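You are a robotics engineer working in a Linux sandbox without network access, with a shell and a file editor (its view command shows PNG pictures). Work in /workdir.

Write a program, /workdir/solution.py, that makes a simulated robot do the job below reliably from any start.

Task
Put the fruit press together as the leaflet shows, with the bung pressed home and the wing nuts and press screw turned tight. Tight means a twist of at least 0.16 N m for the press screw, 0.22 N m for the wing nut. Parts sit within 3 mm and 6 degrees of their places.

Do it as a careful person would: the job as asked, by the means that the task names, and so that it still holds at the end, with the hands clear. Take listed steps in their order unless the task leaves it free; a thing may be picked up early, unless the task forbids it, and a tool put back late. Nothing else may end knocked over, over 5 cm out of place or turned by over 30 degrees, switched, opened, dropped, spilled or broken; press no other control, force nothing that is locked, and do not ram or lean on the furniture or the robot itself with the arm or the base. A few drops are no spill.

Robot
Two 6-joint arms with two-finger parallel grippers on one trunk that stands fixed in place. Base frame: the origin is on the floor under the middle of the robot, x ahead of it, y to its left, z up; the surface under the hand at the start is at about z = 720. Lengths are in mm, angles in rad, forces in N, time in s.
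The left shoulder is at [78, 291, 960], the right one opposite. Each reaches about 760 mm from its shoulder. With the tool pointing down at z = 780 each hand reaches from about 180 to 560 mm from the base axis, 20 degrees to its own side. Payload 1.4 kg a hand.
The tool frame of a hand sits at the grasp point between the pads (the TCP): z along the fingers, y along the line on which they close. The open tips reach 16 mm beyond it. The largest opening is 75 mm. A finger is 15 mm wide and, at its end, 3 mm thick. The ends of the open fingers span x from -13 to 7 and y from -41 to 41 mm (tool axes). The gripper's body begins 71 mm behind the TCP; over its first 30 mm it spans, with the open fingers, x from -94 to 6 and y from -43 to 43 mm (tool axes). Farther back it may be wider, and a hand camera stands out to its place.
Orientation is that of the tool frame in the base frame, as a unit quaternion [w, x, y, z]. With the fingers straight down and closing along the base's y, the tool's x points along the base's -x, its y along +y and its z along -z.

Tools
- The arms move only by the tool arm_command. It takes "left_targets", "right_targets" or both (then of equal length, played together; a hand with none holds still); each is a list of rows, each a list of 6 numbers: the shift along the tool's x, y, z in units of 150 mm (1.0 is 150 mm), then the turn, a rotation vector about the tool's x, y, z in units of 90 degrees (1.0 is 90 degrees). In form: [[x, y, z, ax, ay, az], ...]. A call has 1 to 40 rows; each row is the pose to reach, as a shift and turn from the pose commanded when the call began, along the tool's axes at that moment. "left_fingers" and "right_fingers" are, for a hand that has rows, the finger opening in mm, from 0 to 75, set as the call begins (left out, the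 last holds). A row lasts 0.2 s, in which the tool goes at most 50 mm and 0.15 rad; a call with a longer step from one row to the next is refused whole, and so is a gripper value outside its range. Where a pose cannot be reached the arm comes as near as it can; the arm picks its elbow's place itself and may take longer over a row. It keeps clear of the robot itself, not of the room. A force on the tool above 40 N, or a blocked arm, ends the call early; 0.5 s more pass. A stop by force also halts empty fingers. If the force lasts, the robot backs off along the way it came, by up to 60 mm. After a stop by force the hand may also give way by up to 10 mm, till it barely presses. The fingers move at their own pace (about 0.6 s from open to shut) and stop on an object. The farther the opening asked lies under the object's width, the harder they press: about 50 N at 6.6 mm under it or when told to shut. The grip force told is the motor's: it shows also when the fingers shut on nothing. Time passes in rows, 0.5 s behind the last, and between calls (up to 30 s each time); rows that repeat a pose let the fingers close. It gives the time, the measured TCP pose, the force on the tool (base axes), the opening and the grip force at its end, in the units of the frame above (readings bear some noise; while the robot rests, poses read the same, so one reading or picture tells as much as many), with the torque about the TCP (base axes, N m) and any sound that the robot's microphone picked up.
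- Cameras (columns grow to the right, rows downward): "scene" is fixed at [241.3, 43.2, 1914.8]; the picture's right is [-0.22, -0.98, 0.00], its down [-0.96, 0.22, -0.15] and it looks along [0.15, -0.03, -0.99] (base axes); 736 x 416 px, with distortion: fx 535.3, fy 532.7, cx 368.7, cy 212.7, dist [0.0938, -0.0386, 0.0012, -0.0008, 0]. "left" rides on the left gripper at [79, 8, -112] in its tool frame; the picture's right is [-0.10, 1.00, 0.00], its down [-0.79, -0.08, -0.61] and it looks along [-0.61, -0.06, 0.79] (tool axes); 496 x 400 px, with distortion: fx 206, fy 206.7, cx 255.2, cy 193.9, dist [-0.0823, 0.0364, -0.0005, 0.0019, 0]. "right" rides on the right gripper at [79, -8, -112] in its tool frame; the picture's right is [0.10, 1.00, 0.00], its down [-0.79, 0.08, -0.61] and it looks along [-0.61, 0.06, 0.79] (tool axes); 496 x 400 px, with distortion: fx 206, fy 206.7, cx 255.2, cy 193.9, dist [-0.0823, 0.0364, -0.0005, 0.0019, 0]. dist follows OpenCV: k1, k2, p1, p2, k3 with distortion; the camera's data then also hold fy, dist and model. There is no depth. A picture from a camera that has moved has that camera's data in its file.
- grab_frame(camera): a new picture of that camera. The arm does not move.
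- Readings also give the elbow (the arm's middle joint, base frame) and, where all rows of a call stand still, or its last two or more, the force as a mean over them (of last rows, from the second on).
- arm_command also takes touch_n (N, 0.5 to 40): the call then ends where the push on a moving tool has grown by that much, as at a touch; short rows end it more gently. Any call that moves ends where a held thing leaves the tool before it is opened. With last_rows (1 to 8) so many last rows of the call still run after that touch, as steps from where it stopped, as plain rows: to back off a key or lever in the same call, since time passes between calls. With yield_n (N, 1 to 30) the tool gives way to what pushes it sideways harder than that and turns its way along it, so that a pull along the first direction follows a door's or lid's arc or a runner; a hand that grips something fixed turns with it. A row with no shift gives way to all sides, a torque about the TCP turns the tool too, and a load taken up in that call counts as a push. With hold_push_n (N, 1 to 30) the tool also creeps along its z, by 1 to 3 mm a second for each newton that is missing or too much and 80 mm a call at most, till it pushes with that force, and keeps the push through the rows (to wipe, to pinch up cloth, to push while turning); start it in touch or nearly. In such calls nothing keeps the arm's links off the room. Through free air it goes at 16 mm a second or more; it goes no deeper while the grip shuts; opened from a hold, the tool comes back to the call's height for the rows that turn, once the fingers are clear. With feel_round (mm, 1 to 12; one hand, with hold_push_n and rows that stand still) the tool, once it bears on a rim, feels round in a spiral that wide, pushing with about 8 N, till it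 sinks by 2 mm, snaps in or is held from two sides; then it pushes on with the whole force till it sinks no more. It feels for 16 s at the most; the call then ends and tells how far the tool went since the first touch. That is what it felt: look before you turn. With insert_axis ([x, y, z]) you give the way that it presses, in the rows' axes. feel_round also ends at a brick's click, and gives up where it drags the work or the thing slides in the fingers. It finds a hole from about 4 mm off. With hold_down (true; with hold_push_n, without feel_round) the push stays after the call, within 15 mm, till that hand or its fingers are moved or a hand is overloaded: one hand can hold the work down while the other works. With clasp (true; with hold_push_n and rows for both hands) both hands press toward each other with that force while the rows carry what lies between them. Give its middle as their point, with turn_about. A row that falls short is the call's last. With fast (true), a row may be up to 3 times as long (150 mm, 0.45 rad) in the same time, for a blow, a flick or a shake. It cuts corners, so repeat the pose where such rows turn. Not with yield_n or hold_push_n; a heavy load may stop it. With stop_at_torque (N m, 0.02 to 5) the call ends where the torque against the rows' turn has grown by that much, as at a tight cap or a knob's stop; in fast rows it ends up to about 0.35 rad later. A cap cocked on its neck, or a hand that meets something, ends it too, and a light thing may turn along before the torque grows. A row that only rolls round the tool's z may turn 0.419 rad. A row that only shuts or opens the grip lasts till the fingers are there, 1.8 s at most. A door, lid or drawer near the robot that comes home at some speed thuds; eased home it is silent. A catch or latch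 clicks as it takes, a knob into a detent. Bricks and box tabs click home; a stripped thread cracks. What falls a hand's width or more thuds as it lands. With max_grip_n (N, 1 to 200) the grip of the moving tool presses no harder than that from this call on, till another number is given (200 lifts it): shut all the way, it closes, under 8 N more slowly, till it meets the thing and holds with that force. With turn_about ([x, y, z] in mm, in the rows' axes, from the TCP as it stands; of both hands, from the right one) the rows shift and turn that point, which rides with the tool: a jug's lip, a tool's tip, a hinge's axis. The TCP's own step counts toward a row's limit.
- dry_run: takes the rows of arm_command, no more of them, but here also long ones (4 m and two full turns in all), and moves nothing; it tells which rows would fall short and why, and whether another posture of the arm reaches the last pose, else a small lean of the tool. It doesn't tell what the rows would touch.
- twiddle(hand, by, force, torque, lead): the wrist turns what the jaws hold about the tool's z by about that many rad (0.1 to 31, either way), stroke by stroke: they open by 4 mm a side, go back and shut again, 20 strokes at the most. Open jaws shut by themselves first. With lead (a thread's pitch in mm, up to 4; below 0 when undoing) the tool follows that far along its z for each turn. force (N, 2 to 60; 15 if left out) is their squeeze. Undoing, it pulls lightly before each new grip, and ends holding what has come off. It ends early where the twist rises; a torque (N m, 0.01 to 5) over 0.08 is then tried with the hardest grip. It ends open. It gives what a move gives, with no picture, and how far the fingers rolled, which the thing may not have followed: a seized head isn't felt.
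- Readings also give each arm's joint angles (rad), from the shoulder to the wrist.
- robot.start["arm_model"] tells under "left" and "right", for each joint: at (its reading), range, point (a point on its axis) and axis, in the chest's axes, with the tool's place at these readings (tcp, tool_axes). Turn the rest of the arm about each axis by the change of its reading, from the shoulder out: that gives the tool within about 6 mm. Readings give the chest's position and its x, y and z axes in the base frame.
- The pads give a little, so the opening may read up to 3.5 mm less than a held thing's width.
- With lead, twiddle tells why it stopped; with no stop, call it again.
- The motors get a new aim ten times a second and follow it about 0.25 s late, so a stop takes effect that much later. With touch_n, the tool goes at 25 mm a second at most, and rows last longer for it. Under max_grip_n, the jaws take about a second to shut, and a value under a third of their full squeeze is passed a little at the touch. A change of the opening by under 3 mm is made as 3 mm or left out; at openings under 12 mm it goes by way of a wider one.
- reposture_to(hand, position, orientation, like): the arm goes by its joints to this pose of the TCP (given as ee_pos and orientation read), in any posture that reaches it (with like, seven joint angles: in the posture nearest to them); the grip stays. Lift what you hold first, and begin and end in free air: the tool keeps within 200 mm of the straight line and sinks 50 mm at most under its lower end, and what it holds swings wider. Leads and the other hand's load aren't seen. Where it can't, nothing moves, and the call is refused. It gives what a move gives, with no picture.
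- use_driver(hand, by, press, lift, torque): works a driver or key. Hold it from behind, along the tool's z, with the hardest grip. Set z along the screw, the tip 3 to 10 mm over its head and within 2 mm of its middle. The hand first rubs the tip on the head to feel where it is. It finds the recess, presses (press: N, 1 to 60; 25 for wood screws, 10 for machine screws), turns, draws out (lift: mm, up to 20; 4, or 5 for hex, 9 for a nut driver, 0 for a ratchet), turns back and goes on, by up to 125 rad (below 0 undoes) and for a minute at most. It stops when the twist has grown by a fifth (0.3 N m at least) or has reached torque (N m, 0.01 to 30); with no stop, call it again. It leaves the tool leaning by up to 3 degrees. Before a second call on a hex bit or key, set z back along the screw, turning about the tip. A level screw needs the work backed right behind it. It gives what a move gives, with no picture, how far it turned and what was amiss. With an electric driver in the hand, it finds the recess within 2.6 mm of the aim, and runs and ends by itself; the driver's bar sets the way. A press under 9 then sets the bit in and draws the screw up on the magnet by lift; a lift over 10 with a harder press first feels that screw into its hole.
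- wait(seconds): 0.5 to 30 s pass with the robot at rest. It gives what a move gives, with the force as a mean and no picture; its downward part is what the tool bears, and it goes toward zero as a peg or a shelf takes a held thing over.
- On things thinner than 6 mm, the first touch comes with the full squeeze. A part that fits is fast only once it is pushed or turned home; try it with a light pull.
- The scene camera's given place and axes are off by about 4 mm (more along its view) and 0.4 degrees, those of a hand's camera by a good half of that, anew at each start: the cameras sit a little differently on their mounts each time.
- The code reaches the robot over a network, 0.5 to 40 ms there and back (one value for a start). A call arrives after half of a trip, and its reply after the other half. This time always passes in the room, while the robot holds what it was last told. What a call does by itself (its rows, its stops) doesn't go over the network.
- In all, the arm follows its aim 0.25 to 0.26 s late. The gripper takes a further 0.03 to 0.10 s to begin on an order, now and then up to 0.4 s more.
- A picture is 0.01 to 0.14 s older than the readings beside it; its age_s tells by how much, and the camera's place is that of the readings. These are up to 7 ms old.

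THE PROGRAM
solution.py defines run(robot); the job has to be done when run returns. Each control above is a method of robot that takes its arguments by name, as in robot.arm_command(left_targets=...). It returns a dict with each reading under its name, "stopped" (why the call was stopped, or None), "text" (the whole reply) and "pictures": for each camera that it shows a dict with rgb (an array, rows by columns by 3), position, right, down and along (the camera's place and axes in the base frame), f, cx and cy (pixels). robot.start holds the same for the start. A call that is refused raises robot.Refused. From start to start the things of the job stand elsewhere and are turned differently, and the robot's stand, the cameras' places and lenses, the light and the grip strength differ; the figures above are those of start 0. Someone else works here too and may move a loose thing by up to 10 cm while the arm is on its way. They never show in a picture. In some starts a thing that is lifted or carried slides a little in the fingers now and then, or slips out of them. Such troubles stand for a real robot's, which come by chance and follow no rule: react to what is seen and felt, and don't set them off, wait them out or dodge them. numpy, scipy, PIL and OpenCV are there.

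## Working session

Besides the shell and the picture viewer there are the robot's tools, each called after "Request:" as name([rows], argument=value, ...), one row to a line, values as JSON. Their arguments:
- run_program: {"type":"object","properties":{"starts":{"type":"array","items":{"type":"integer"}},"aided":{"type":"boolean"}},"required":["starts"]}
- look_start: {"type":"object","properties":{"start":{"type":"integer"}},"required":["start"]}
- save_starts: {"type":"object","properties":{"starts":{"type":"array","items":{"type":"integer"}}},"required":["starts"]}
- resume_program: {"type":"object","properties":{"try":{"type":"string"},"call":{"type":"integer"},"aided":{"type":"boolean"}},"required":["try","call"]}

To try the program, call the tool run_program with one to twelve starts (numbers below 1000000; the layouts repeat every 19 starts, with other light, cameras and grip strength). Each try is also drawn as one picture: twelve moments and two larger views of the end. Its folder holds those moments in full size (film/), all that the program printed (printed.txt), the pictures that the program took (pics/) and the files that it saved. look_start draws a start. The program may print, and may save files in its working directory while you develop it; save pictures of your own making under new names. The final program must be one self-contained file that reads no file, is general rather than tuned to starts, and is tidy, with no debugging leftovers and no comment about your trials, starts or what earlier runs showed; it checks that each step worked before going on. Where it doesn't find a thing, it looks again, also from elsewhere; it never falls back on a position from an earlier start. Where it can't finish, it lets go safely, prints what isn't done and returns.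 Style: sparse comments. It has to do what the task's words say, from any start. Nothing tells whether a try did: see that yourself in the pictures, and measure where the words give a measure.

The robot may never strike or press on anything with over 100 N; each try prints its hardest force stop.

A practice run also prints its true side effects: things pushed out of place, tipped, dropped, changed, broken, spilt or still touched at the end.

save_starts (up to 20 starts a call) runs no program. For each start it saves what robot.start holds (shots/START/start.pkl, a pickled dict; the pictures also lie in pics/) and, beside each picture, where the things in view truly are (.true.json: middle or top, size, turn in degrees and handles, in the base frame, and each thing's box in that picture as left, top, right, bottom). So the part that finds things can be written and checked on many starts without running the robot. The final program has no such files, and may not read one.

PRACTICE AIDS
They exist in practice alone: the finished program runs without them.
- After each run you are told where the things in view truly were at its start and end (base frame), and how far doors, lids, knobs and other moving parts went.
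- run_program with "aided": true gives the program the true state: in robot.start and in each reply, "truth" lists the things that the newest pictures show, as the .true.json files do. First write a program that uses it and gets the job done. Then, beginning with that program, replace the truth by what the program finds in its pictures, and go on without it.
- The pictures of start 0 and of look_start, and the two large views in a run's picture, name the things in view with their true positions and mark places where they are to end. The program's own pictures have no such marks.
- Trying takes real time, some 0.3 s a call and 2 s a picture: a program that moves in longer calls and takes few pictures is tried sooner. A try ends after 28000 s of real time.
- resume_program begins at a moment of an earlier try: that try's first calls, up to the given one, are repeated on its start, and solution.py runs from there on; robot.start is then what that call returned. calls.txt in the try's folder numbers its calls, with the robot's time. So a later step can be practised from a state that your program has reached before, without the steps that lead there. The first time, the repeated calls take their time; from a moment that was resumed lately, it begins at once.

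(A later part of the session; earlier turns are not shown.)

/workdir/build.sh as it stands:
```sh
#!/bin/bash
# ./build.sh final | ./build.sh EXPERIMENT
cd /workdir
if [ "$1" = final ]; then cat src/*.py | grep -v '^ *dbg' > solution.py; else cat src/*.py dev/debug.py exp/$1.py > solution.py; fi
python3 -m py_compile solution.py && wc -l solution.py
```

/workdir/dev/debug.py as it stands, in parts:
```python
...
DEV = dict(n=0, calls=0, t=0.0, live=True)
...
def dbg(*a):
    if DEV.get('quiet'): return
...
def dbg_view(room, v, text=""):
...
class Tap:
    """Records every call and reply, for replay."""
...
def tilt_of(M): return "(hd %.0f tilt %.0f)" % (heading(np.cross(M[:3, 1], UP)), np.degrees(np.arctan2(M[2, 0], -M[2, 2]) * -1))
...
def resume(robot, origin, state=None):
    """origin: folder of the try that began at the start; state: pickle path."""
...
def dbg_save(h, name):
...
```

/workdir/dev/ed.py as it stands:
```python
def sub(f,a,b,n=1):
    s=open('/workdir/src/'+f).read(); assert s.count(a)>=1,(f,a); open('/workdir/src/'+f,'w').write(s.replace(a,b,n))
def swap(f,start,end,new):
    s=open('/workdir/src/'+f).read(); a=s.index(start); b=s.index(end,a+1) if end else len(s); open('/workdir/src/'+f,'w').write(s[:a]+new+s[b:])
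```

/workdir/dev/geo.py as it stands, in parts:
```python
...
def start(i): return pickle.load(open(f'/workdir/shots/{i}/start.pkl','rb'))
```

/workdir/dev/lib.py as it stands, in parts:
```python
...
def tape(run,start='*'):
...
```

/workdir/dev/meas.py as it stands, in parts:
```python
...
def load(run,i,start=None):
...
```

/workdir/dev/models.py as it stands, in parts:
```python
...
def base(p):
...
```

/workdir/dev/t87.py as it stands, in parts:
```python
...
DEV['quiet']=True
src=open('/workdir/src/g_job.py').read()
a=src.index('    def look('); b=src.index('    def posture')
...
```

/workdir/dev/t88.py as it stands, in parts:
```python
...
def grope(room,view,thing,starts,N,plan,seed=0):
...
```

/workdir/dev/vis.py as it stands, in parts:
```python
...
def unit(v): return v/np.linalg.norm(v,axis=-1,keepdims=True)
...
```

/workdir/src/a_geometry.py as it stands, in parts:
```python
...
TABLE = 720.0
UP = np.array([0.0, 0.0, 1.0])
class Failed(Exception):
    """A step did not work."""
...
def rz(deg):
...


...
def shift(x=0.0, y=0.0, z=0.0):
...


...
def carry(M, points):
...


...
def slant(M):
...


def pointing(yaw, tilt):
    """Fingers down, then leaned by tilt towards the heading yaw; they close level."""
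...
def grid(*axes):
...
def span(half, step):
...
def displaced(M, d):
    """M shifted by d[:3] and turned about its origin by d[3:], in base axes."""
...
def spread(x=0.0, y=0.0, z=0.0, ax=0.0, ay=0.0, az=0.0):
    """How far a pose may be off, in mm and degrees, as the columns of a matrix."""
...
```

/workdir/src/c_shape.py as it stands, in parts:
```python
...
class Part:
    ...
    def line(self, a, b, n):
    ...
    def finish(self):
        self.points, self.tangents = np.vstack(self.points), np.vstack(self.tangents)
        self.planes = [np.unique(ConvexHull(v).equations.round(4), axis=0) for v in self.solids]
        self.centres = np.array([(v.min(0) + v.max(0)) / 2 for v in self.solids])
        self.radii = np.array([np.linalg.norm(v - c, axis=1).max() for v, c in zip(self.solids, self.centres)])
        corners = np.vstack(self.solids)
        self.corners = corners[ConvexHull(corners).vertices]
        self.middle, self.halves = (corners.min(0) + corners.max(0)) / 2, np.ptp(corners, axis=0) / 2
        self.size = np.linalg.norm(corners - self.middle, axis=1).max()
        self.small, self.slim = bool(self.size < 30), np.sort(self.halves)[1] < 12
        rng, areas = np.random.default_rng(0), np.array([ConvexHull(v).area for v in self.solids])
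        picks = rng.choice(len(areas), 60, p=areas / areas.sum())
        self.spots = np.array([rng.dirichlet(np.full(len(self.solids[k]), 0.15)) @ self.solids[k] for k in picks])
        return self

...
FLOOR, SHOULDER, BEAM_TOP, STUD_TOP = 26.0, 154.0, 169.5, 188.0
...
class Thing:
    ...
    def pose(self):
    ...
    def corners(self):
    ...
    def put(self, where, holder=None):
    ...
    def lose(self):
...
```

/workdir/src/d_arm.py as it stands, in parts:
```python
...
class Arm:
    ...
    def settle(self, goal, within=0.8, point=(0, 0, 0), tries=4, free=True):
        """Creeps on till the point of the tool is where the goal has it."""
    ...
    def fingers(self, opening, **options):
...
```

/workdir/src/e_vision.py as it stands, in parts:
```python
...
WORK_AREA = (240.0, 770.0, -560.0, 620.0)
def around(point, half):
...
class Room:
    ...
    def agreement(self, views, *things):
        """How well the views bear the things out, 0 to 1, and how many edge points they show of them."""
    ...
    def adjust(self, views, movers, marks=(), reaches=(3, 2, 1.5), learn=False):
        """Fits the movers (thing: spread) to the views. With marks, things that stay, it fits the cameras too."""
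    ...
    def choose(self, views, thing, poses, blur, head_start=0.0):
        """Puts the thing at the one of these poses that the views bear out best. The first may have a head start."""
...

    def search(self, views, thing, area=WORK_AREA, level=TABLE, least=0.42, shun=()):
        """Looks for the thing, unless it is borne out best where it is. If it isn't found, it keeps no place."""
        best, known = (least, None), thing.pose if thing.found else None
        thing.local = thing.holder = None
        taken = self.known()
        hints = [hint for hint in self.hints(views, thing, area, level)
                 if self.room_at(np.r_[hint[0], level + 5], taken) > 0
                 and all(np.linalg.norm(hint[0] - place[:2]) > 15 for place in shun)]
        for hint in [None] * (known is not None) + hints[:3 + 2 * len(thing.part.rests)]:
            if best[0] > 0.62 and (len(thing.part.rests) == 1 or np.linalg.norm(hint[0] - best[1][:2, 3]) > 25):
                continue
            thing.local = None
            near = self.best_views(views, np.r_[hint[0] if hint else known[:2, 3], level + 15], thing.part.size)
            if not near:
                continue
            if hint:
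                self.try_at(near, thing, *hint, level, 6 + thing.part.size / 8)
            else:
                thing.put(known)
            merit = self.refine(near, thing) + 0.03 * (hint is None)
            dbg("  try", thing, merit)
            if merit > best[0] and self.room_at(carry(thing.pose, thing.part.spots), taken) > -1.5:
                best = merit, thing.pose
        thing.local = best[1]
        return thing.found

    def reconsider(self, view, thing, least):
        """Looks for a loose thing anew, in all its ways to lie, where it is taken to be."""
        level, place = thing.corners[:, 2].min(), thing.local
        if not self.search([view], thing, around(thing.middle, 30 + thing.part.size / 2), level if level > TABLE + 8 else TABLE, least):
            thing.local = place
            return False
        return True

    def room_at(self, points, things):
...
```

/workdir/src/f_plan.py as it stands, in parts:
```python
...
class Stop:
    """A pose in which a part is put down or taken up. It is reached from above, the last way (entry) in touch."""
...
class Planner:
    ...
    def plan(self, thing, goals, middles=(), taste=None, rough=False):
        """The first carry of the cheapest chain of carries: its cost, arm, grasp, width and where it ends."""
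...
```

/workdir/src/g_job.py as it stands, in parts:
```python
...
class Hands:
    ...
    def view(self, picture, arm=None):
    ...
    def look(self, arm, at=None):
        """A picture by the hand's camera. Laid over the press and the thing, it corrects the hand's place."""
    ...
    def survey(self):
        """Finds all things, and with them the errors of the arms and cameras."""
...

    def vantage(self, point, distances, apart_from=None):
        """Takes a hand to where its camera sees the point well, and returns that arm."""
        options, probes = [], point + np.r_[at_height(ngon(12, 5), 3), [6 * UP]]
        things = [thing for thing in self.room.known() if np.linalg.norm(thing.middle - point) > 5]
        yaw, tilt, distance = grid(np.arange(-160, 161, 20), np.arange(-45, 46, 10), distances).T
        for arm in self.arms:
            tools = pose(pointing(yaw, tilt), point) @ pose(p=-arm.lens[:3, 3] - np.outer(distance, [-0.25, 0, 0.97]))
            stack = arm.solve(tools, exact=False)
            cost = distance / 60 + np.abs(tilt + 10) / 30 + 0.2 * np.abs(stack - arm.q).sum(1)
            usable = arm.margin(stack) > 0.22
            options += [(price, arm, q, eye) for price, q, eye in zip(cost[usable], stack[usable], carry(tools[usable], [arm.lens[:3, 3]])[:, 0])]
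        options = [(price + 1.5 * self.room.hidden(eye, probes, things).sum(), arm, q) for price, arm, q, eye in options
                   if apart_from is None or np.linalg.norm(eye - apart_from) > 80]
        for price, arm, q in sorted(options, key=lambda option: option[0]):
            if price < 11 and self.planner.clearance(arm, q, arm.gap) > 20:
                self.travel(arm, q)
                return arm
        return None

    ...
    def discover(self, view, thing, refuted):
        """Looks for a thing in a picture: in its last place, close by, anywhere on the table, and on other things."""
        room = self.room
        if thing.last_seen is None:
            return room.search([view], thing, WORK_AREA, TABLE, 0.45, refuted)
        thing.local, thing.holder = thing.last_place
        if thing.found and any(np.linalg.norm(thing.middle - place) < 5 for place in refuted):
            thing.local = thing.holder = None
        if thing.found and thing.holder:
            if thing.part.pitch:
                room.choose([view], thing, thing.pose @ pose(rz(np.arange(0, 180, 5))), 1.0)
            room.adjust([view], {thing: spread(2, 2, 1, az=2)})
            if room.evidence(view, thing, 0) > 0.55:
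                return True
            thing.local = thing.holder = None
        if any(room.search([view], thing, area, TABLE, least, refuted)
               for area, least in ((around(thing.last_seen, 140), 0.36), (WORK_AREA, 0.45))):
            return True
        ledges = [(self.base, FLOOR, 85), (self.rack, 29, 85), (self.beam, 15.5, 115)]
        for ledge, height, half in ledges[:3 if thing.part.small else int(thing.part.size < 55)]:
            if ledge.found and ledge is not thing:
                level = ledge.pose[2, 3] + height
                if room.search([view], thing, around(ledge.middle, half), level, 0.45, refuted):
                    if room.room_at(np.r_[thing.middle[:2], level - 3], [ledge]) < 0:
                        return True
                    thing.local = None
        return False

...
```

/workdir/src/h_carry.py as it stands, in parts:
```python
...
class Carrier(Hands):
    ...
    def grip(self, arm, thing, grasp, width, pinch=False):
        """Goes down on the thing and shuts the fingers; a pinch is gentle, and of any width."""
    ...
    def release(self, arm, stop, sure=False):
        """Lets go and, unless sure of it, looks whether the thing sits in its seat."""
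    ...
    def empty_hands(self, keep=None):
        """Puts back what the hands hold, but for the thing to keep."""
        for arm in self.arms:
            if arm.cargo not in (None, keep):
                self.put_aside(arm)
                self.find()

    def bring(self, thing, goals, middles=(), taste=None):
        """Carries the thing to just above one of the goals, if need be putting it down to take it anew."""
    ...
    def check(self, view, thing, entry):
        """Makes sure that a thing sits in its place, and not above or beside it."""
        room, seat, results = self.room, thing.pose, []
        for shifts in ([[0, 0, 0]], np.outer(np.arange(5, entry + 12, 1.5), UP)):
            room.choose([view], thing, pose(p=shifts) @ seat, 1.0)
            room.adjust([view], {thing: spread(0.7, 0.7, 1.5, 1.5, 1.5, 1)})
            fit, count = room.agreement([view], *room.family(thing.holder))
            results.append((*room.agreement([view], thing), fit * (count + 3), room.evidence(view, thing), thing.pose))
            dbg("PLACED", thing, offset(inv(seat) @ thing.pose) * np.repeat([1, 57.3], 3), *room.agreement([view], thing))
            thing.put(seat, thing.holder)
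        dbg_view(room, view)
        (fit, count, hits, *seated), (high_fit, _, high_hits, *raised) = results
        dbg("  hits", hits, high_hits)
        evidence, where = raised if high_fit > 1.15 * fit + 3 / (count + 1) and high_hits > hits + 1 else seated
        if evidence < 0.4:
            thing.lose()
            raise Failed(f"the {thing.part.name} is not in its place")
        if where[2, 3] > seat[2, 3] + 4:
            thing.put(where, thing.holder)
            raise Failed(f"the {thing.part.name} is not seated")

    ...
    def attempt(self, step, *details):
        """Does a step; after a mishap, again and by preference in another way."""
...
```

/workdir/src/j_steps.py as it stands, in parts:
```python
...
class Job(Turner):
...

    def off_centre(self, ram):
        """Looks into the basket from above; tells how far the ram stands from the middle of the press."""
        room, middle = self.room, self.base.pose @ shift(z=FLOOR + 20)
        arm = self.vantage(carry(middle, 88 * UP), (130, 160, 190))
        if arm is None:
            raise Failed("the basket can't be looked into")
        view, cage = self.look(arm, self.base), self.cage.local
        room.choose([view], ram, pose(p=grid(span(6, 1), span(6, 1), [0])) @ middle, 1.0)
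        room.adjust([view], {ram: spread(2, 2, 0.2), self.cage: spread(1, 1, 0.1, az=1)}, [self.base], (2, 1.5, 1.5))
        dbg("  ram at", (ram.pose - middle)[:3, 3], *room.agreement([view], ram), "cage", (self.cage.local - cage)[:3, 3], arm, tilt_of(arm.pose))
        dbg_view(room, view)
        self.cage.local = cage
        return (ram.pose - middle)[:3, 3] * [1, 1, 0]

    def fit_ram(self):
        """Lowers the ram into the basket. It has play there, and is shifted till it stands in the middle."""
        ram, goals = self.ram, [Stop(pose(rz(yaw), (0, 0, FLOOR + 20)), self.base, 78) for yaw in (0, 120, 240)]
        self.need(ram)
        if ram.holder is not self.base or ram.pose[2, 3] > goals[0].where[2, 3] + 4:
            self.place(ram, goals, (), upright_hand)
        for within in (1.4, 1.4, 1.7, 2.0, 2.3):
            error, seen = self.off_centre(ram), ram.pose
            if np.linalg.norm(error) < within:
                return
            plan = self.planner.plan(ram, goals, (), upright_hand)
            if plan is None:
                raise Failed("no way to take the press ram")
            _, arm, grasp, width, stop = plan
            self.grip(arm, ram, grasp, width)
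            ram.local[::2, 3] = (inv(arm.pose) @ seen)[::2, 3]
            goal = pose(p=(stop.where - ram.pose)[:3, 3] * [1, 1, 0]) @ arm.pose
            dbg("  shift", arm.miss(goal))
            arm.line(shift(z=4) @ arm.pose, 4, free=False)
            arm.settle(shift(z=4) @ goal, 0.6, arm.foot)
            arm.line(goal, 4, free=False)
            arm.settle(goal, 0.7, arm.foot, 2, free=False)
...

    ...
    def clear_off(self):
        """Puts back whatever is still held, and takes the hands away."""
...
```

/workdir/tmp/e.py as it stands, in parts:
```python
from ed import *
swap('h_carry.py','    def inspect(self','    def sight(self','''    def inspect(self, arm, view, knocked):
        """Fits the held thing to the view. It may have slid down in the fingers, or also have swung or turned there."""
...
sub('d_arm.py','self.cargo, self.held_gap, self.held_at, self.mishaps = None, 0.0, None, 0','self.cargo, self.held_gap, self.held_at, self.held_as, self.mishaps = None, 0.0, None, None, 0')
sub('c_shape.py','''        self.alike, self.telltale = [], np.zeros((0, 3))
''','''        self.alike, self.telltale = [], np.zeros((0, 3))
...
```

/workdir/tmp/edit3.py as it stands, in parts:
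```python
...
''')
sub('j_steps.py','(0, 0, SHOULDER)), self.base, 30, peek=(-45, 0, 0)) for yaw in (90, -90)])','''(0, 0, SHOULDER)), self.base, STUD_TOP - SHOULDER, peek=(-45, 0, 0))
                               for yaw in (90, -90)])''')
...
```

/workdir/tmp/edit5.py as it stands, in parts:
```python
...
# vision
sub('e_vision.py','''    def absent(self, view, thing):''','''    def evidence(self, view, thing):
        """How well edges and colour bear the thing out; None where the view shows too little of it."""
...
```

```bash
cd /workdir && PYTHONPATH=dev python3 - <<'E'
from ed import *
sub('e_vision.py','''    def search(self, views, thing, area=WORK_AREA, level=TABLE, least=0.42, shun=()):''','''    def grope(self, views, thing):
        """Fits a thing that may lie askew, on top of something. It stays as it is unless that fits clearly better."""
        rng, first, results = np.random.default_rng(0), shift(z=4) @ thing.pose, [(1.2 * self.merit(views, thing), thing.local)]
        for _ in range(4):
            thing.put(first, thing.holder)
            for size, blur in ((1, 3.0), (0.5, 2.0), (0.25, 1.0)):
                moves = rng.normal(0, size, (1500, 6)) @ spread(6, 6, 7, 7, 7, 5)
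                self.choose(views, thing, displaced(thing.pose, moves), blur)
            self.adjust(views, {thing: spread(2, 2, 2, 2, 2, 2)}, reaches=(4, 3, 2, 1.5))
            if thing.corners[:, 2].min() > TABLE - 3:
                results.append((self.merit(views, thing), thing.local))
        thing.local = max(results, key=lambda result: result[0])[1]

    def search(self, views, thing, area=WORK_AREA, level=TABLE, least=0.42, shun=(), askew=False):''')
sub('e_vision.py','''                 if self.room_at(np.r_[hint[0], level + 5], taken) > 0
''','''                 if (askew or self.room_at(np.r_[hint[0], level + 5], taken) > 0)
''')
sub('e_vision.py','''                thing.put(known)
            merit =''','''                thing.put(known)
            if askew:
                self.grope(near, thing)
            merit =''')
sub('e_vision.py','taken) > -1.5:','taken) > (-3 if askew else -1.5):')
sub('e_vision.py','''        if not self.search([view], thing, around(thing.middle, 30 + thing.part.size / 2), level if level > TABLE + 8 else TABLE, least):
''','''        area, askew = around(thing.middle, 30 + thing.part.size / 2), not thing.part.slim and slant(thing.pose) > 1
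        if not self.search([view], thing, area, level if level > TABLE + 8 else TABLE, least, askew=askew):
''')
sub('g_job.py','''            room.adjust([view], {thing: spread(2, 2, 1, az=2)})
            if room.evidence''','''            room.adjust([view], {thing: spread(2, 2, 1, az=2)})
            if not thing.part.slim and room.agreement([view], thing)[1] > 70:
                room.grope([view], thing)
            if room.evidence''')
sub('g_job.py','''        ledges = [(self.base, FLOOR, 85), (self.rack, 29, 85), (self.beam, 15.5, 115)]
        for ledge, height, half in ledges[:3 if thing.part.small else int(thing.part.size < 55)]:
''','''        if not thing.part.slim:
            return room.search([view], thing, around(thing.last_seen, 140), TABLE + 18, 0.5, refuted, askew=True)
        ledges = [(self.base, FLOOR, 85), (self.rack, 29, 85), (self.beam, 15.5, 115)]
        for ledge, height, half in ledges[:3 if thing.part.small else 1]:
''')
sub('h_carry.py','''        if evidence < 0.4:
            thing.lose()''','''        if evidence < (0.4 if thing.part.slim or count < 70 else 0.6):
            thing.lose()''')
sub('g_job.py','def vantage(self, point, distances, apart_from=None):','def vantage(self, point, distances, apart_from=None, arms=None):')
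sub('g_job.py','''        for arm in self.arms:
            tools = pose(pointing(yaw, tilt), point)''','''        for arm in arms or self.arms:
            tools = pose(pointing(yaw, tilt), point)''')
swap('j_steps.py','    def off_centre','    def fit_ram','''    def off_centre(self, ram):
        """Looks into the basket, from above or else from two sides; tells how far the ram is from the middle."""
        room, middle, cage = self.room, self.base.pose @ shift(z=FLOOR + 20), self.cage.local
        top, views = carry(middle, 88 * UP), []
        for _ in range(2):
            arm = self.vantage(top, (130, 160, 190), arms=[view.mount.other for view in views])
            if arm is None:
                break
            views.append(self.look(arm, self.base))
            room.choose(views, ram, pose(p=grid(span(6, 1), span(6, 1), span(1, 1))) @ middle, 1.0)
            room.adjust(views, {ram: spread(2, 2, 0.7), self.cage: spread(1, 1, 0.1, az=1)}, [self.base], (2, 1.5, 1.5))
            dbg("  ram at", (ram.pose - middle)[:3, 3], *room.agreement(views, ram), "cage", (self.cage.local - cage)[:3, 3], arm, tilt_of(arm.pose))
            dbg_view(room, views[-1])
            self.cage.local = cage
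            if unit(views[0].eye - top)[2] > 0.9 and room.agreement(views, ram)[0] > 0.65:
                break
        if not views:
            raise Failed("the basket can't be looked into")
        return (ram.pose - middle)[:3, 3] * [1, 1, 0]

''')
E
python3 - <<'E'
import sys; sys.path.insert(0,'/workdir/dev')
from lib import *
for m in (make_stave,make_beam,make_cage,make_strainer,make_ram,make_bung,make_nut,make_screw): p=m(); print(p.name,p.size.round(),p.slim,p.small)
E
cat exp/e12.py exp/e1.py; tail -3 runs/058_start33/calls.txt; grep 'SAVE 15' runs/05[5-8]_start*/log.txt
```

```text
stave 50.0 True False
cross beam 118.0 False False
basket cage 90.0 False False
strainer disc 46.0 False False
press ram 63.0 False False
bung 18.0 True True
wing nut 21.0 True True
press screw 64.0 False False

def run(robot):
    h = resume(robot, ORIGIN, ORIGIN + '/s14.pkl'); rng = np.random.default_rng(2)
    old = h.off_centre
    def spy(ram):
        e = old(ram)
        T = DEV.get('truth') or []
        T = T if isinstance(T, list) else list(T.values())
        dbg('TRUTH', [t for t in T if any(k in str(t)[:40] for k in ('ram', 'cage', 'base'))], 'base', h.base)
        return e
    h.off_centre = spy
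    h.attempt(h.fit_ram); dbg('DONE')
    for i in range(4):
        ram = h.ram; off = rz(rng.uniform(0, 360)) @ [4, 0, 0]
        goals = [Stop(pose(rz(yaw), off + (0, 0, FLOOR + 20)), h.base, 78) for yaw in (0, 120, 240)]
        _, arm, grasp, width, stop = h.planner.plan(ram, goals, (), upright_hand)
        h.grip(arm, ram, grasp, width); goal = pose(p=(stop.where - ram.pose)[:3, 3] * [1, 1, 0]) @ arm.pose
        arm.line(shift(z=4) @ arm.pose, 4, free=False); arm.settle(shift(z=4) @ goal, 0.6, arm.foot); arm.line(goal, 4, free=False)
        h.release(arm, stop, sure=True); dbg('DISPLACED', off)
        h.attempt(h.fit_ram); dbg('DONE')
    h.clear_off()
ORIGIN = '053_start13'

run0 = run
def run(robot): run0(Tap(robot))
1563 2727.5 s arm_command
1564 2727.5 s grab_frame
1565 2732.1 s arm_command
runs/055_start21/log.txt:520/111 889 SAVE 15 press ram
runs/055_start22/log.txt:532/105 921 SAVE 15 press ram
runs/055_start24/log.txt:554/118 912 SAVE 15 press ram
runs/055_start27/log.txt:577/120 1017 SAVE 15 press ram
runs/056_start19/log.txt:558/113 922 SAVE 15 press ram
runs/056_start23/log.txt:599/129 1013 SAVE 15 press ram
runs/056_start26/log.txt:539/112 902 SAVE 15 press ram
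runs/056_start28/log.txt:562/117 924 SAVE 15 press ram
runs/056_start29/log.txt:527/112 853 SAVE 15 press ram
runs/056_start30/log.txt:584/117 1007 SAVE 15 press ram
runs/058_start31/log.txt:606/127 971 SAVE 15 press ram
runs/058_start32/log.txt:521/109 895 SAVE 15 press ram
runs/058_start33/log.txt:931/206 1722 SAVE 15 press ram
runs/058_start34/log.txt:601/119 996 SAVE 15 press ram
runs/058_start35/log.txt:619/131 1034 SAVE 15 press ram
```

```bash
cd /workdir && PYTHONPATH=dev python3 - <<'E'
from ed import *
sub('c_shape.py','''        self.small, self.slim = bool(self.size < 30), np.sort(self.halves)[1] < 12
''','''        self.small, self.slim = bool(self.size < 30), np.sort(self.halves)[1] < 12
        self.broad = not self.slim and not self.pitch
''')
sub('g_job.py','if not thing.part.slim and room.agreement([view], thing)[1] > 70:','if thing.part.broad and room.agreement([view], thing)[1] > 70:')
sub('h_carry.py','if evidence < (0.4 if thing.part.slim or count < 70 else 0.6):','if evidence < (0.6 if thing.part.broad and count > 70 else 0.4):')
E
cat > exp/e12.py <<'E'

def run(robot):
    h = resume(robot, ORIGIN, ORIGIN + '/s15.pkl'); rng = np.random.default_rng(2)
    old = h.off_centre
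    def spy(ram):
        e = old(ram)
        T = DEV.get('truth') or []
        T = T if isinstance(T, list) else list(T.values())
        dbg('TRUTH', [(t['name'], t.get('middle')) for t in T if any(k in t['name'] for k in ('ram', 'cage', 'base'))], 'base', h.base)
        return e
    h.off_centre = spy
    h.attempt(h.fit_ram); dbg('DONE')
    for i in range(2):
        ram = h.ram; off = rz(rng.uniform(0, 360)) @ [4, 0, 0]
        goals = [Stop(pose(rz(yaw), off + (0, 0, FLOOR + 20)), h.base, 78) for yaw in (0, 120, 240)]
        _, arm, grasp, width, stop = h.planner.plan(ram, goals, (), upright_hand)
        h.grip(arm, ram, grasp, width); goal = pose(p=(stop.where - ram.pose)[:3, 3] * [1, 1, 0]) @ arm.pose
        arm.line(shift(z=4) @ arm.pose, 4, free=False); arm.settle(shift(z=4) @ goal, 0.6, arm.foot); arm.line(goal, 4, free=False)
        h.release(arm, stop, sure=True); dbg('DISPLACED', off)
        h.attempt(h.fit_ram); dbg('DONE')
    h.clear_off()
ORIGIN = '058_start33'
E
./build.sh e12; grep -o '"[a-z_ ]*":' shots/31/pics/000_scene.true.json | sort -u | tr '\n' ' '; sed -n 929,933p runs/058_start33/calls.txt
```

```text
2795 solution.py
"box": "centre": "foot_top_z": "name": "size": "things": "tilt": "time_s": "yaw": 929 1720.6 s arm_command
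930 1722.4 s arm_command
931 1722.4 s grab_frame
932 1726.5 s arm_command
933 1726.5 s grab_frame
```

```bash
cd /workdir && sed -i "s/t.get('middle')/t.get('centre')/" exp/e12.py && ./build.sh e12
```

```text
2795 solution.py
```

Request:
resume_program(try="058_start33", call=931, aided=true)

```text
start 33: the program ran to its end; ended at 2019 s after 167 calls; force stops 0; side effects: none; picture: runs/060_start33/film.png
truly, at the start (base frame, mm): strainer disc middle [366.0, 333.0, 730.0], turned -3.0 degrees; basket cage middle [528.0, 259.0, 756.0], turned -114.0 degrees; stave middle [496.0, -182.0, 773.0], turned 0.0 degrees; stave middle [496.0, -224.0, 773.0], turned 0.0 degrees; stave middle [496.0, -266.0, 773.0], turned 0.0 degrees; stave middle [496.0, -308.0, 773.0], turned 0.0 degrees; stave middle [540.0, -182.0, 773.0], turned 0.0 degrees; stave middle [540.0, -224.0, 773.0], turned 0.0 degrees; stave middle [540.0, -266.0, 773.0], turned 0.0 degrees; stave middle [540.0, -308.0, 773.0], turned 0.0 degrees; stave middle [584.0, -182.0, 773.0], turned 0.0 degrees; stave middle [584.0, -224.0, 773.0], turned 0.0 degrees; stave middle [584.0, -266.0, 773.0], turned 0.0 degrees; stave middle [584.0, -308.0, 773.0], turned 0.0 degrees; press ram middle [334.0, 142.0, 764.0], turned -78.0 degrees; cross beam middle [375.0, -59.0, 733.0], turned -78.0 degrees
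truly, at the end (base frame, mm): strainer disc middle [494.0, 11.0, 756.0], turned 0.0 degrees; basket cage middle [495.0, 10.0, 782.0], turned -90.0 degrees; stave middle [509.0, 64.0, 795.0], turned -105.0 degrees; stave middle [480.0, -44.0, 795.0], turned -105.0 degrees; stave middle [455.0, 50.0, 795.0], turned -46.0 degrees; stave middle [534.0, -30.0, 795.0], turned -45.0 degrees; stave middle [549.0, -4.0, 795.0], turned -15.0 degrees; stave middle [441.0, 25.0, 795.0], turned -15.0 degrees; stave middle [480.0, 64.0, 795.0], turned -75.0 degrees; stave middle [509.0, -45.0, 795.0], turned -75.0 degrees; stave middle [535.0, 49.0, 795.0], turned 45.0 degrees; stave middle [455.0, -29.0, 795.0], turned 45.0 degrees; stave middle [549.0, 24.0, 795.0], turned 15.0 degrees; stave middle [441.0, -4.0, 795.0], turned 15.0 degrees; press ram middle [494.0, 11.0, 810.0], turned -77.0 degrees; cross beam middle [375.0, -59.0, 733.0], turned -78.0 degrees
```

```bash
cd /workdir && grep 'ram at\|TRUTH\|DONE\|DISPL\|FAILED\|STOPPED' runs/060_start33/log.txt | cut -c1-220
```

```text
933/207 1724   ram at [-3.64  2.    1.11] 0.70 54 cage [-0.28 -0.12  0.02] left (hd -39 tilt 34)
936/208 1734   ram at [-2.86  0.85 -0.75] 0.66 111 cage [-0.52  0.19  0.03] right (hd 60 tilt 34)
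936/208 1734 TRUTH [('basket cage', [495.0, 10.0, 782.0]), ('press ram', [492.0, 11.0, 810.0])] base base[495.9 10.7 719.9 yaw 0.1 slant 0.0]
957/211 1767   ram at [ 0.85 -0.41 -0.37] 0.71 57 cage [-0.23 -0.09  0.02] left (hd -40 tilt 34)
960/212 1777   ram at [ 0.82 -0.88 -0.7 ] 0.70 114 cage [-0.46  0.17  0.03] right (hd 60 tilt 34)
960/212 1777 TRUTH [('basket cage', [495.0, 10.0, 782.0]), ('press ram', [496.0, 9.0, 810.0])] base base[495.9 10.7 719.9 yaw 0.1 slant 0.0]
960/212 1777 DONE
979/214 1809 DISPLACED [-0.29  3.99  0.  ]
981/215 1810   ram at [-1.5   5.25  0.24] 0.67 56 cage [-0.16 -0.06  0.03] left (hd -40 tilt 34)
984/216 1820   ram at [-0.52  4.19 -0.83] 0.63 115 cage [-0.28  0.05  0.03] right (hd 60 tilt 34)
984/216 1820 TRUTH [('basket cage', [495.0, 10.0, 782.0]), ('press ram', [494.0, 14.0, 810.0])] base base[495.9 10.7 719.9 yaw 0.1 slant 0.0]
1003/219 1844   ram at [-1.95 -1.2  -0.84] 0.66 55 cage [-0.34  0.06  0.02] right (hd 40 tilt 35)
1006/220 1854   ram at [-1.98 -1.02 -0.82] 0.67 110 cage [-0.28  0.1   0.04] left (hd -60 tilt 35)
1006/220 1854 TRUTH [('basket cage', [495.0, 10.0, 782.0]), ('press ram', [493.0, 9.0, 810.0])] base base[495.9 10.7 719.9 yaw 0.1 slant 0.0]
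1027/223 1887   ram at [-0.53 -0.04 -0.42] 0.64 55 cage [-0.27 -0.01 -0.  ] right (hd 40 tilt 34)
1030/224 1897   ram at [-0.02  0.35 -0.83] 0.59 111 cage [-0.19  0.16  0.02] left (hd -60 tilt 35)
1030/224 1897 TRUTH [('basket cage', [495.0, 10.0, 782.0]), ('press ram', [495.0, 11.0, 810.0])] base base[495.9 10.7 719.9 yaw 0.1 slant 0.0]
1030/224 1897 DONE
1047/226 1918 DISPLACED [-1.2   3.82  0.  ]
1049/227 1920   ram at [-1.85  4.35  0.17] 0.70 56 cage [-0.25  0.09  0.02] left (hd -40 tilt 35)
1052/228 1930   ram at [-1.22  3.46 -0.75] 0.65 112 cage [-0.3   0.2   0.03] right (hd 60 tilt 34)
1052/228 1930 TRUTH [('basket cage', [495.0, 10.0, 782.0]), ('press ram', [494.0, 14.0, 810.0])] base base[495.9 10.7 719.9 yaw 0.1 slant 0.0]
1071/231 1961   ram at [0.96 1.11 0.03] 0.70 57 cage [-0.22  0.03  0.03] left (hd -40 tilt 34)
1074/232 1972   ram at [ 1.44  0.42 -0.68] 0.68 115 cage [-0.35  0.07  0.03] right (hd 60 tilt 35)
1074/232 1972 TRUTH [('basket cage', [495.0, 10.0, 782.0]), ('press ram', [497.0, 10.0, 810.0])] base base[495.9 10.7 719.9 yaw 0.1 slant 0.0]
1094/235 2003   ram at [-0.49  1.02 -0.57] 0.63 57 cage [-0.19 -0.21  0.01] left (hd -21 tilt 34)
1097/236 2014   ram at [-0.35  0.97 -0.78] 0.69 114 cage [-0.27 -0.12  0.02] right (hd 60 tilt 34)
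1097/236 2014 TRUTH [('basket cage', [495.0, 10.0, 782.0]), ('press ram', [494.0, 11.0, 810.0])] base base[495.9 10.7 719.9 yaw 0.1 slant 0.0]
1097/236 2014 DONE
```

```bash
cd /workdir && cat > exp/e14.py <<'E'

def run(robot):
    h = Job(Tap(robot)); h.survey(); dbg_save(h, 'survey')
    rng = np.random.default_rng(int(abs(robot.start['left_ee_pos'][0]) * 10))
    def drop(thing, dx, dy, z):
        x, y = h.base.pose[:2, 3] + [dx, dy]
        goals = [Stop(pose(rz(yaw), (x, y, TABLE + z))) for yaw in rng.uniform(0, 360, 3)]
        arm, stop, goal = h.bring(thing, goals)
        arm.fingers(arm.gap + 25); arm.cargo = None; thing.lose(); dbg('DROPPED', thing.part.name, stop.where)
        arm.line(shift(z=40) @ arm.pose, 15, free=False)
    try:
        h.attempt(h.fit_bung); dbg_save(h, 'bung')
        h.attempt(drop, h.strainer, -rng.uniform(40, 90), rng.uniform(-50, 50), 100); h.attempt(h.fit_strainer); dbg_save(h, 'strainer')
        h.attempt(drop, h.cage, -rng.uniform(10, 110), rng.uniform(-15, 15), 100); h.attempt(h.fit_cage); dbg_save(h, 'cage')
        h.attempt(drop, h.ram, -rng.uniform(110, 150), rng.uniform(-100, 100), 135); h.attempt(h.fit_ram); dbg_save(h, 'ram')
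        h.attempt(drop, h.beam, -rng.uniform(130, 170), rng.uniform(-100, 100), 150); h.attempt(h.fit_beam); dbg_save(h, 'beam')
        print('done')
    except Exception as e: print('stopped', e)
    h.clear_off()
E
./build.sh e14
```

```text
2792 solution.py
```

Request:
run_program(starts=[3,5,8,10])

```text
start 3: the program ran to its end; ended at 492 s after 289 calls; force stops 0; side effects: none; picture: runs/061_start3/film.png
truly, at the start (base frame, mm): strainer disc middle [330.0, 464.0, 730.0], turned 4.0 degrees; basket cage middle [523.0, 385.0, 756.0], turned -17.0 degrees; stave middle [496.0, -82.0, 773.0], turned 0.0 degrees; stave middle [496.0, -124.0, 773.0], turned 0.0 degrees; stave middle [496.0, -166.0, 773.0], turned 0.0 degrees; stave middle [496.0, -208.0, 773.0], turned 0.0 degrees; stave middle [540.0, -82.0, 773.0], turned 0.0 degrees; stave middle [540.0, -124.0, 773.0], turned 0.0 degrees; stave middle [540.0, -166.0, 773.0], turned 0.0 degrees; stave middle [540.0, -208.0, 773.0], turned 0.0 degrees; stave middle [584.0, -82.0, 773.0], turned 0.0 degrees; stave middle [584.0, -124.0, 773.0], turned 0.0 degrees; stave middle [584.0, -166.0, 773.0], turned 0.0 degrees; stave middle [584.0, -208.0, 773.0], turned 0.0 degrees; press ram middle [356.0, 288.0, 764.0], turned -97.0 degrees; cross beam middle [311.0, 62.0, 733.0], turned 83.0 degrees
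truly, at the end (base frame, mm): strainer disc middle [496.0, 110.0, 756.0], turned 0.0 degrees; basket cage middle [495.0, 110.0, 782.0], turned 90.0 degrees; stave middle [496.0, -82.0, 773.0], turned 0.0 degrees; stave middle [496.0, -124.0, 773.0], turned 0.0 degrees; stave middle [496.0, -166.0, 773.0], turned 0.0 degrees; stave middle [496.0, -208.0, 773.0], turned 0.0 degrees; stave middle [540.0, -82.0, 773.0], turned 0.0 degrees; stave middle [540.0, -124.0, 773.0], turned 0.0 degrees; stave middle [540.0, -166.0, 773.0], turned 0.0 degrees; stave middle [540.0, -208.0, 773.0], turned 0.0 degrees; stave middle [584.0, -82.0, 773.0], turned 0.0 degrees; stave middle [584.0, -124.0, 773.0], turned 0.0 degrees; stave middle [584.0, -166.0, 773.0], turned 0.0 degrees; stave middle [584.0, -208.0, 773.0], turned 0.0 degrees; press ram middle [495.0, 111.0, 810.0], turned 30.0 degrees; cross beam middle [494.0, 110.0, 887.0], turned 90.0 degrees
done

start 5: the program ran to its end; ended at 567 s after 304 calls; force stops 0; side effects: none; picture: runs/061_start5/film.png
truly, at the start (base frame, mm): strainer disc middle [430.0, 418.0, 730.0], turned -109.0 degrees; basket cage middle [547.0, 212.0, 756.0], turned -69.0 degrees; stave middle [496.0, -182.0, 773.0], turned 0.0 degrees; stave middle [496.0, -224.0, 773.0], turned 0.0 degrees; stave middle [496.0, -266.0, 773.0], turned 0.0 degrees; stave middle [496.0, -308.0, 773.0], turned 0.0 degrees; stave middle [540.0, -182.0, 773.0], turned 0.0 degrees; stave middle [540.0, -224.0, 773.0], turned 0.0 degrees; stave middle [540.0, -266.0, 773.0], turned 0.0 degrees; stave middle [540.0, -308.0, 773.0], turned 0.0 degrees; stave middle [584.0, -182.0, 773.0], turned 0.0 degrees; stave middle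 [584.0, -224.0, 773.0], turned 0.0 degrees; stave middle [584.0, -266.0, 773.0], turned 0.0 degrees; stave middle [584.0, -308.0, 773.0], turned 0.0 degrees; press ram middle [373.0, 242.0, 764.0], turned 11.0 degrees; cross beam middle [382.0, 51.0, 733.0], turned -112.0 degrees
truly, at the end (base frame, mm): strainer disc middle [377.0, -79.0, 730.0], turned 12.0 degrees; basket cage middle [547.0, 212.0, 756.0], turned -69.0 degrees; stave middle [496.0, -182.0, 773.0], turned 0.0 degrees; stave middle [496.0, -224.0, 773.0], turned 0.0 degrees; stave middle [496.0, -266.0, 773.0], turned 0.0 degrees; stave middle [496.0, -308.0, 773.0], turned 0.0 degrees; stave middle [540.0, -182.0, 773.0], turned 0.0 degrees; stave middle [540.0, -224.0, 773.0], turned 0.0 degrees; stave middle [540.0, -266.0, 773.0], turned 0.0 degrees; stave middle [540.0, -308.0, 773.0], turned 0.0 degrees; stave middle [584.0, -182.0, 773.0], turned 0.0 degrees; stave middle [584.0, -224.0, 773.0], turned 0.0 degrees; stave middle [584.0, -266.0, 773.0], turned 0.0 degrees; stave middle [584.0, -308.0, 773.0], turned 0.0 degrees; press ram middle [373.0, 242.0, 764.0], turned 11.0 degrees; cross beam middle [381.0, 51.0, 733.0], turned -112.0 degrees
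stopped the strainer disc was missed

start 8: the program ran to its end; ended at 2698 s after 926 calls; force stops 0; side effects: cider cage on the floor; picture: runs/061_start8/film.png
truly, at the start (base frame, mm): strainer disc middle [352.0, 483.0, 730.0], turned 44.0 degrees; basket cage middle [506.0, 410.0, 756.0], turned -90.0 degrees; stave middle [496.0, -82.0, 773.0], turned 0.0 degrees; stave middle [496.0, -124.0, 773.0], turned 0.0 degrees; stave middle [496.0, -166.0, 773.0], turned 0.0 degrees; stave middle [496.0, -208.0, 773.0], turned 0.0 degrees; stave middle [540.0, -82.0, 773.0], turned 0.0 degrees; stave middle [540.0, -124.0, 773.0], turned 0.0 degrees; stave middle [540.0, -166.0, 773.0], turned 0.0 degrees; stave middle [540.0, -208.0, 773.0], turned 0.0 degrees; stave middle [584.0, -82.0, 773.0], turned 0.0 degrees; stave middle [584.0, -124.0, 773.0], turned 0.0 degrees; stave middle [584.0, -166.0, 773.0], turned 0.0 degrees; stave middle [584.0, -208.0, 773.0], turned 0.0 degrees; press ram middle [350.0, 304.0, 764.0], turned 17.0 degrees; cross beam middle [337.0, 115.0, 733.0], turned -87.0 degrees
truly, at the end (base frame, mm): strainer disc middle [494.0, 110.0, 756.0], turned 72.0 degrees; basket cage middle [-455.0, 1393.0, 66.0], turned 152.0 degrees; stave middle [496.0, -82.0, 773.0], turned 0.0 degrees; stave middle [496.0, -124.0, 773.0], turned 0.0 degrees; stave middle [496.0, -166.0, 773.0], turned 0.0 degrees; stave middle [496.0, -208.0, 773.0], turned 0.0 degrees; stave middle [540.0, -82.0, 773.0], turned 0.0 degrees; stave middle [540.0, -124.0, 773.0], turned 0.0 degrees; stave middle [540.0, -166.0, 773.0], turned 0.0 degrees; stave middle [540.0, -208.0, 773.0], turned 0.0 degrees; stave middle [584.0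, -82.0, 773.0], turned 0.0 degrees; stave middle [584.0, -124.0, 773.0], turned 0.0 degrees; stave middle [584.0, -166.0, 773.0], turned 0.0 degrees; stave middle [584.0, -208.0, 773.0], turned 0.0 degrees; press ram middle [350.0, 304.0, 764.0], turned 17.0 degrees; cross beam middle [337.0, 115.0, 733.0], turned -87.0 degrees
stopped the basket cage was not found

start 10: the program ran to its end; ended at 2095 s after 980 calls; force stops 0; side effects: cider ram on the floor; picture: runs/061_start10/film.png
truly, at the start (base frame, mm): strainer disc middle [389.0, 358.0, 730.0], turned 7.0 degrees; basket cage middle [565.0, 361.0, 756.0], turned 100.0 degrees; stave middle [496.0, -132.0, 773.0], turned 0.0 degrees; stave middle [496.0, -174.0, 773.0], turned 0.0 degrees; stave middle [496.0, -216.0, 773.0], turned 0.0 degrees; stave middle [496.0, -258.0, 773.0], turned 0.0 degrees; stave middle [540.0, -132.0, 773.0], turned 0.0 degrees; stave middle [540.0, -174.0, 773.0], turned 0.0 degrees; stave middle [540.0, -216.0, 773.0], turned 0.0 degrees; stave middle [540.0, -258.0, 773.0], turned 0.0 degrees; stave middle [584.0, -132.0, 773.0], turned 0.0 degrees; stave middle [584.0, -174.0, 773.0], turned 0.0 degrees; stave middle [584.0, -216.0, 773.0], turned 0.0 degrees; stave middle [584.0, -258.0, 773.0], turned 0.0 degrees; press ram middle [420.0, 169.0, 764.0], turned -62.0 degrees; cross beam middle [302.0, 154.0, 733.0], turned 81.0 degrees
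truly, at the end (base frame, mm): strainer disc middle [495.0, 60.0, 756.0], turned 107.0 degrees; basket cage middle [495.0, 60.0, 782.0], turned 90.0 degrees; stave middle [496.0, -132.0, 773.0], turned 0.0 degrees; stave middle [496.0, -174.0, 773.0], turned 0.0 degrees; stave middle [496.0, -216.0, 773.0], turned 0.0 degrees; stave middle [496.0, -258.0, 773.0], turned 0.0 degrees; stave middle [540.0, -132.0, 773.0], turned 0.0 degrees; stave middle [540.0, -174.0, 773.0], turned 0.0 degrees; stave middle [540.0, -216.0, 773.0], turned 0.0 degrees; stave middle [540.0, -258.0, 773.0], turned 0.0 degrees; stave middle [584.0, -132.0, 773.0], turned 0.0 degrees; stave middle [584.0, -174.0, 773.0], turned 0.0 degrees; stave middle [584.0, -216.0, 773.0], turned 0.0 degrees; stave middle [584.0, -258.0, 773.0], turned 0.0 degrees; press ram middle [293.0, -157.0, 44.0], turned 57.0 degrees; cross beam middle [302.0, 155.0, 733.0], turned 81.0 degrees
stopped the press ram was not found
```

```bash
cd /workdir/dev && cat > t89.py <<'E'
import glob,pickle,re,numpy as np,os
for d in sorted(glob.glob('../runs/0[45]*_start*')):
    try: L=open(d+'/log.txt').read().split('\n')
    except: continue
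    ev=[];last=''
    for l in L:
        if ' plan ' in l: last=l.split(' plan ')[1][:12]
        if 'left the tool' in l: ev.append((int(l.split('/')[0]),last,'left' if 'left hand' in l else 'right'))
    if not ev or not os.path.exists(d+'/tape.pkl'): continue
    f=open(d+'/tape.pkl','rb'); pickle.load(f); P=[None]
    try:
        while True:
            n,k,r=pickle.load(f); P.append({s:(r.get(s+'_ee_pos'),r.get(s+'_finger_gap'),k.get(s+'_fingers')) for s in('left','right')})
    except EOFError: pass
    first=int(L[0].split('/')[0]) if L[0][0].isdigit() else 0
    if len(P)<ev[-1][0]: continue
    for c,name,s in ev:
        g=max(i for i in range(1,c) if P[i][s][2]==0)
        print(d[8:],name,'calls since grip',c-g,'moved',np.round(np.subtract(P[c][s][0],P[g][s][0])))
E
python3 t89.py; awk -F/ '$1>=60' ../runs/061_start5/log.txt | grep 'DROPPED\|FIND\|FAILED\|spot\|gap' | cut -c1-160 | head -24
```

```text
055_start20 strainer dis calls since grip 1 moved [  5.   1. 108.]
055_start20 strainer dis calls since grip 1 moved [  6.   0. 122.]
055_start27 wing nut 5.0 calls since grip 1 moved [-7. -2. 44.]
055_start27 press screw  calls since grip 1 moved [  2.  -0. 114.]
056_start28 wing nut 3.1 calls since grip 6 moved [ 76. 146.   2.]
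056_start29 basket cage  calls since grip 1 moved [ 12.   1. 118.]
056_start30 wing nut 2.1 calls since grip 1 moved [  2.  -1. 133.]
058_start33 bung 2.87 ca calls since grip 1 moved [ 2. -1. 52.]
058_start35 wing nut 4.9 calls since grip 2 moved [-22. 482. 120.]
83/19 172   spot strainer disc[427.8 417.5 719.9 yaw -3.4 slant 0.0] 0.74 94 0.69
85/20 174   spot strainer disc[427.8 418.1 719.9 yaw -3.4 slant 0.0] 0.75 90 0.67
88/20 179   gap 32.90 34 [-0.09 -0.47 -0.72]
93/21 189 DROPPED strainer disc [416.0 -29.3 820.0 yaw -70.1 slant 0.0]
95/22 191 FIND? strainer disc[374.4 -78.6 738.8 yaw 9.1 slant 7.9]
98/23 202 FIND strainer disc[378.2 -79.6 738.1 yaw 8.0 slant 5.6]
101/24 212   spot strainer disc[375.8 -79.0 738.1 yaw 7.9 slant 5.6] 0.29 95 0.66
103/25 215   spot strainer disc[374.6 -78.2 738.0 yaw 7.8 slant 5.6] 0.18 92 0.62
103/25 215 FAILED the strainer disc is not where it was 
105/26 217 FIND? strainer disc[374.3 -79.3 739.7 yaw -6.2 slant 0.4]
107/27 223 FIND strainer disc[376.1 -80.3 739.8 yaw -9.5 slant 0.4]
109/28 229   spot strainer disc[375.6 -78.7 739.7 yaw -9.6 slant 0.4] 0.49 95 0.59
111/29 231   spot strainer disc[374.6 -78.6 739.6 yaw -11.6 slant 0.4] 0.47 93 0.41
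114/29 235   gap 0.00 34 [-0.76  1.06 -0.43]
115/29 236 FAILED the strainer disc was missed 
118/30 242   spot strainer disc[374.8 -78.5 739.6 yaw -11.5 slant 0.4] 0.50 94 0.76
120/31 245   spot strainer disc[374.1 -79.0 739.4 yaw -12.9 slant 0.4] 0.46 92 0.76
123/31 248   gap 0.00 34 [ 0.27 -0.41 -0.4 ]
124/31 250 FAILED the strainer disc was missed 
128/32 262   spot strainer disc[374.7 -78.6 739.4 yaw -12.7 slant 0.4] 0.48 95 0.77
130/33 264   spot strainer disc[373.5 -78.8 739.2 yaw -13.6 slant 0.4] 0.42 95 0.81
134/33 269   gap 0.00 34 [-0.59  0.2   0.26]
135/33 270 FAILED the strainer disc was missed 
138/34 278   spot strainer disc[376.5 -80.6 739.2 yaw -13.7 slant 0.4] 0.49 94 0.63
```

```bash
cd /workdir && cat build.sh && ./build.sh final && wc solution.py && python3 -c "import ast;ast.parse(open('solution.py').read())" && grep -n 'dbg' solution.py | head; ls runs | tail -8; wc -l src/*
```

```text
#!/bin/bash
# ./build.sh final | ./build.sh EXPERIMENT
cd /workdir
if [ "$1" = final ]; then cat src/*.py | grep -v '^ *dbg' > solution.py; else cat src/*.py dev/debug.py exp/$1.py > solution.py; fi
python3 -m py_compile solution.py && wc -l solution.py
2630 solution.py
  2630  15873 133864 solution.py
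058_start34
058_start35
058_start38
060_start33
061_start10
061_start3
061_start5
061_start8
   146 src/a_geometry.py
    82 src/b_kinematics.py
   344 src/c_shape.py
   281 src/d_arm.py
   480 src/e_vision.py
   302 src/f_plan.py
   281 src/g_job.py
   355 src/h_carry.py
   206 src/i_turn.py
   211 src/j_steps.py
  2688 total
```

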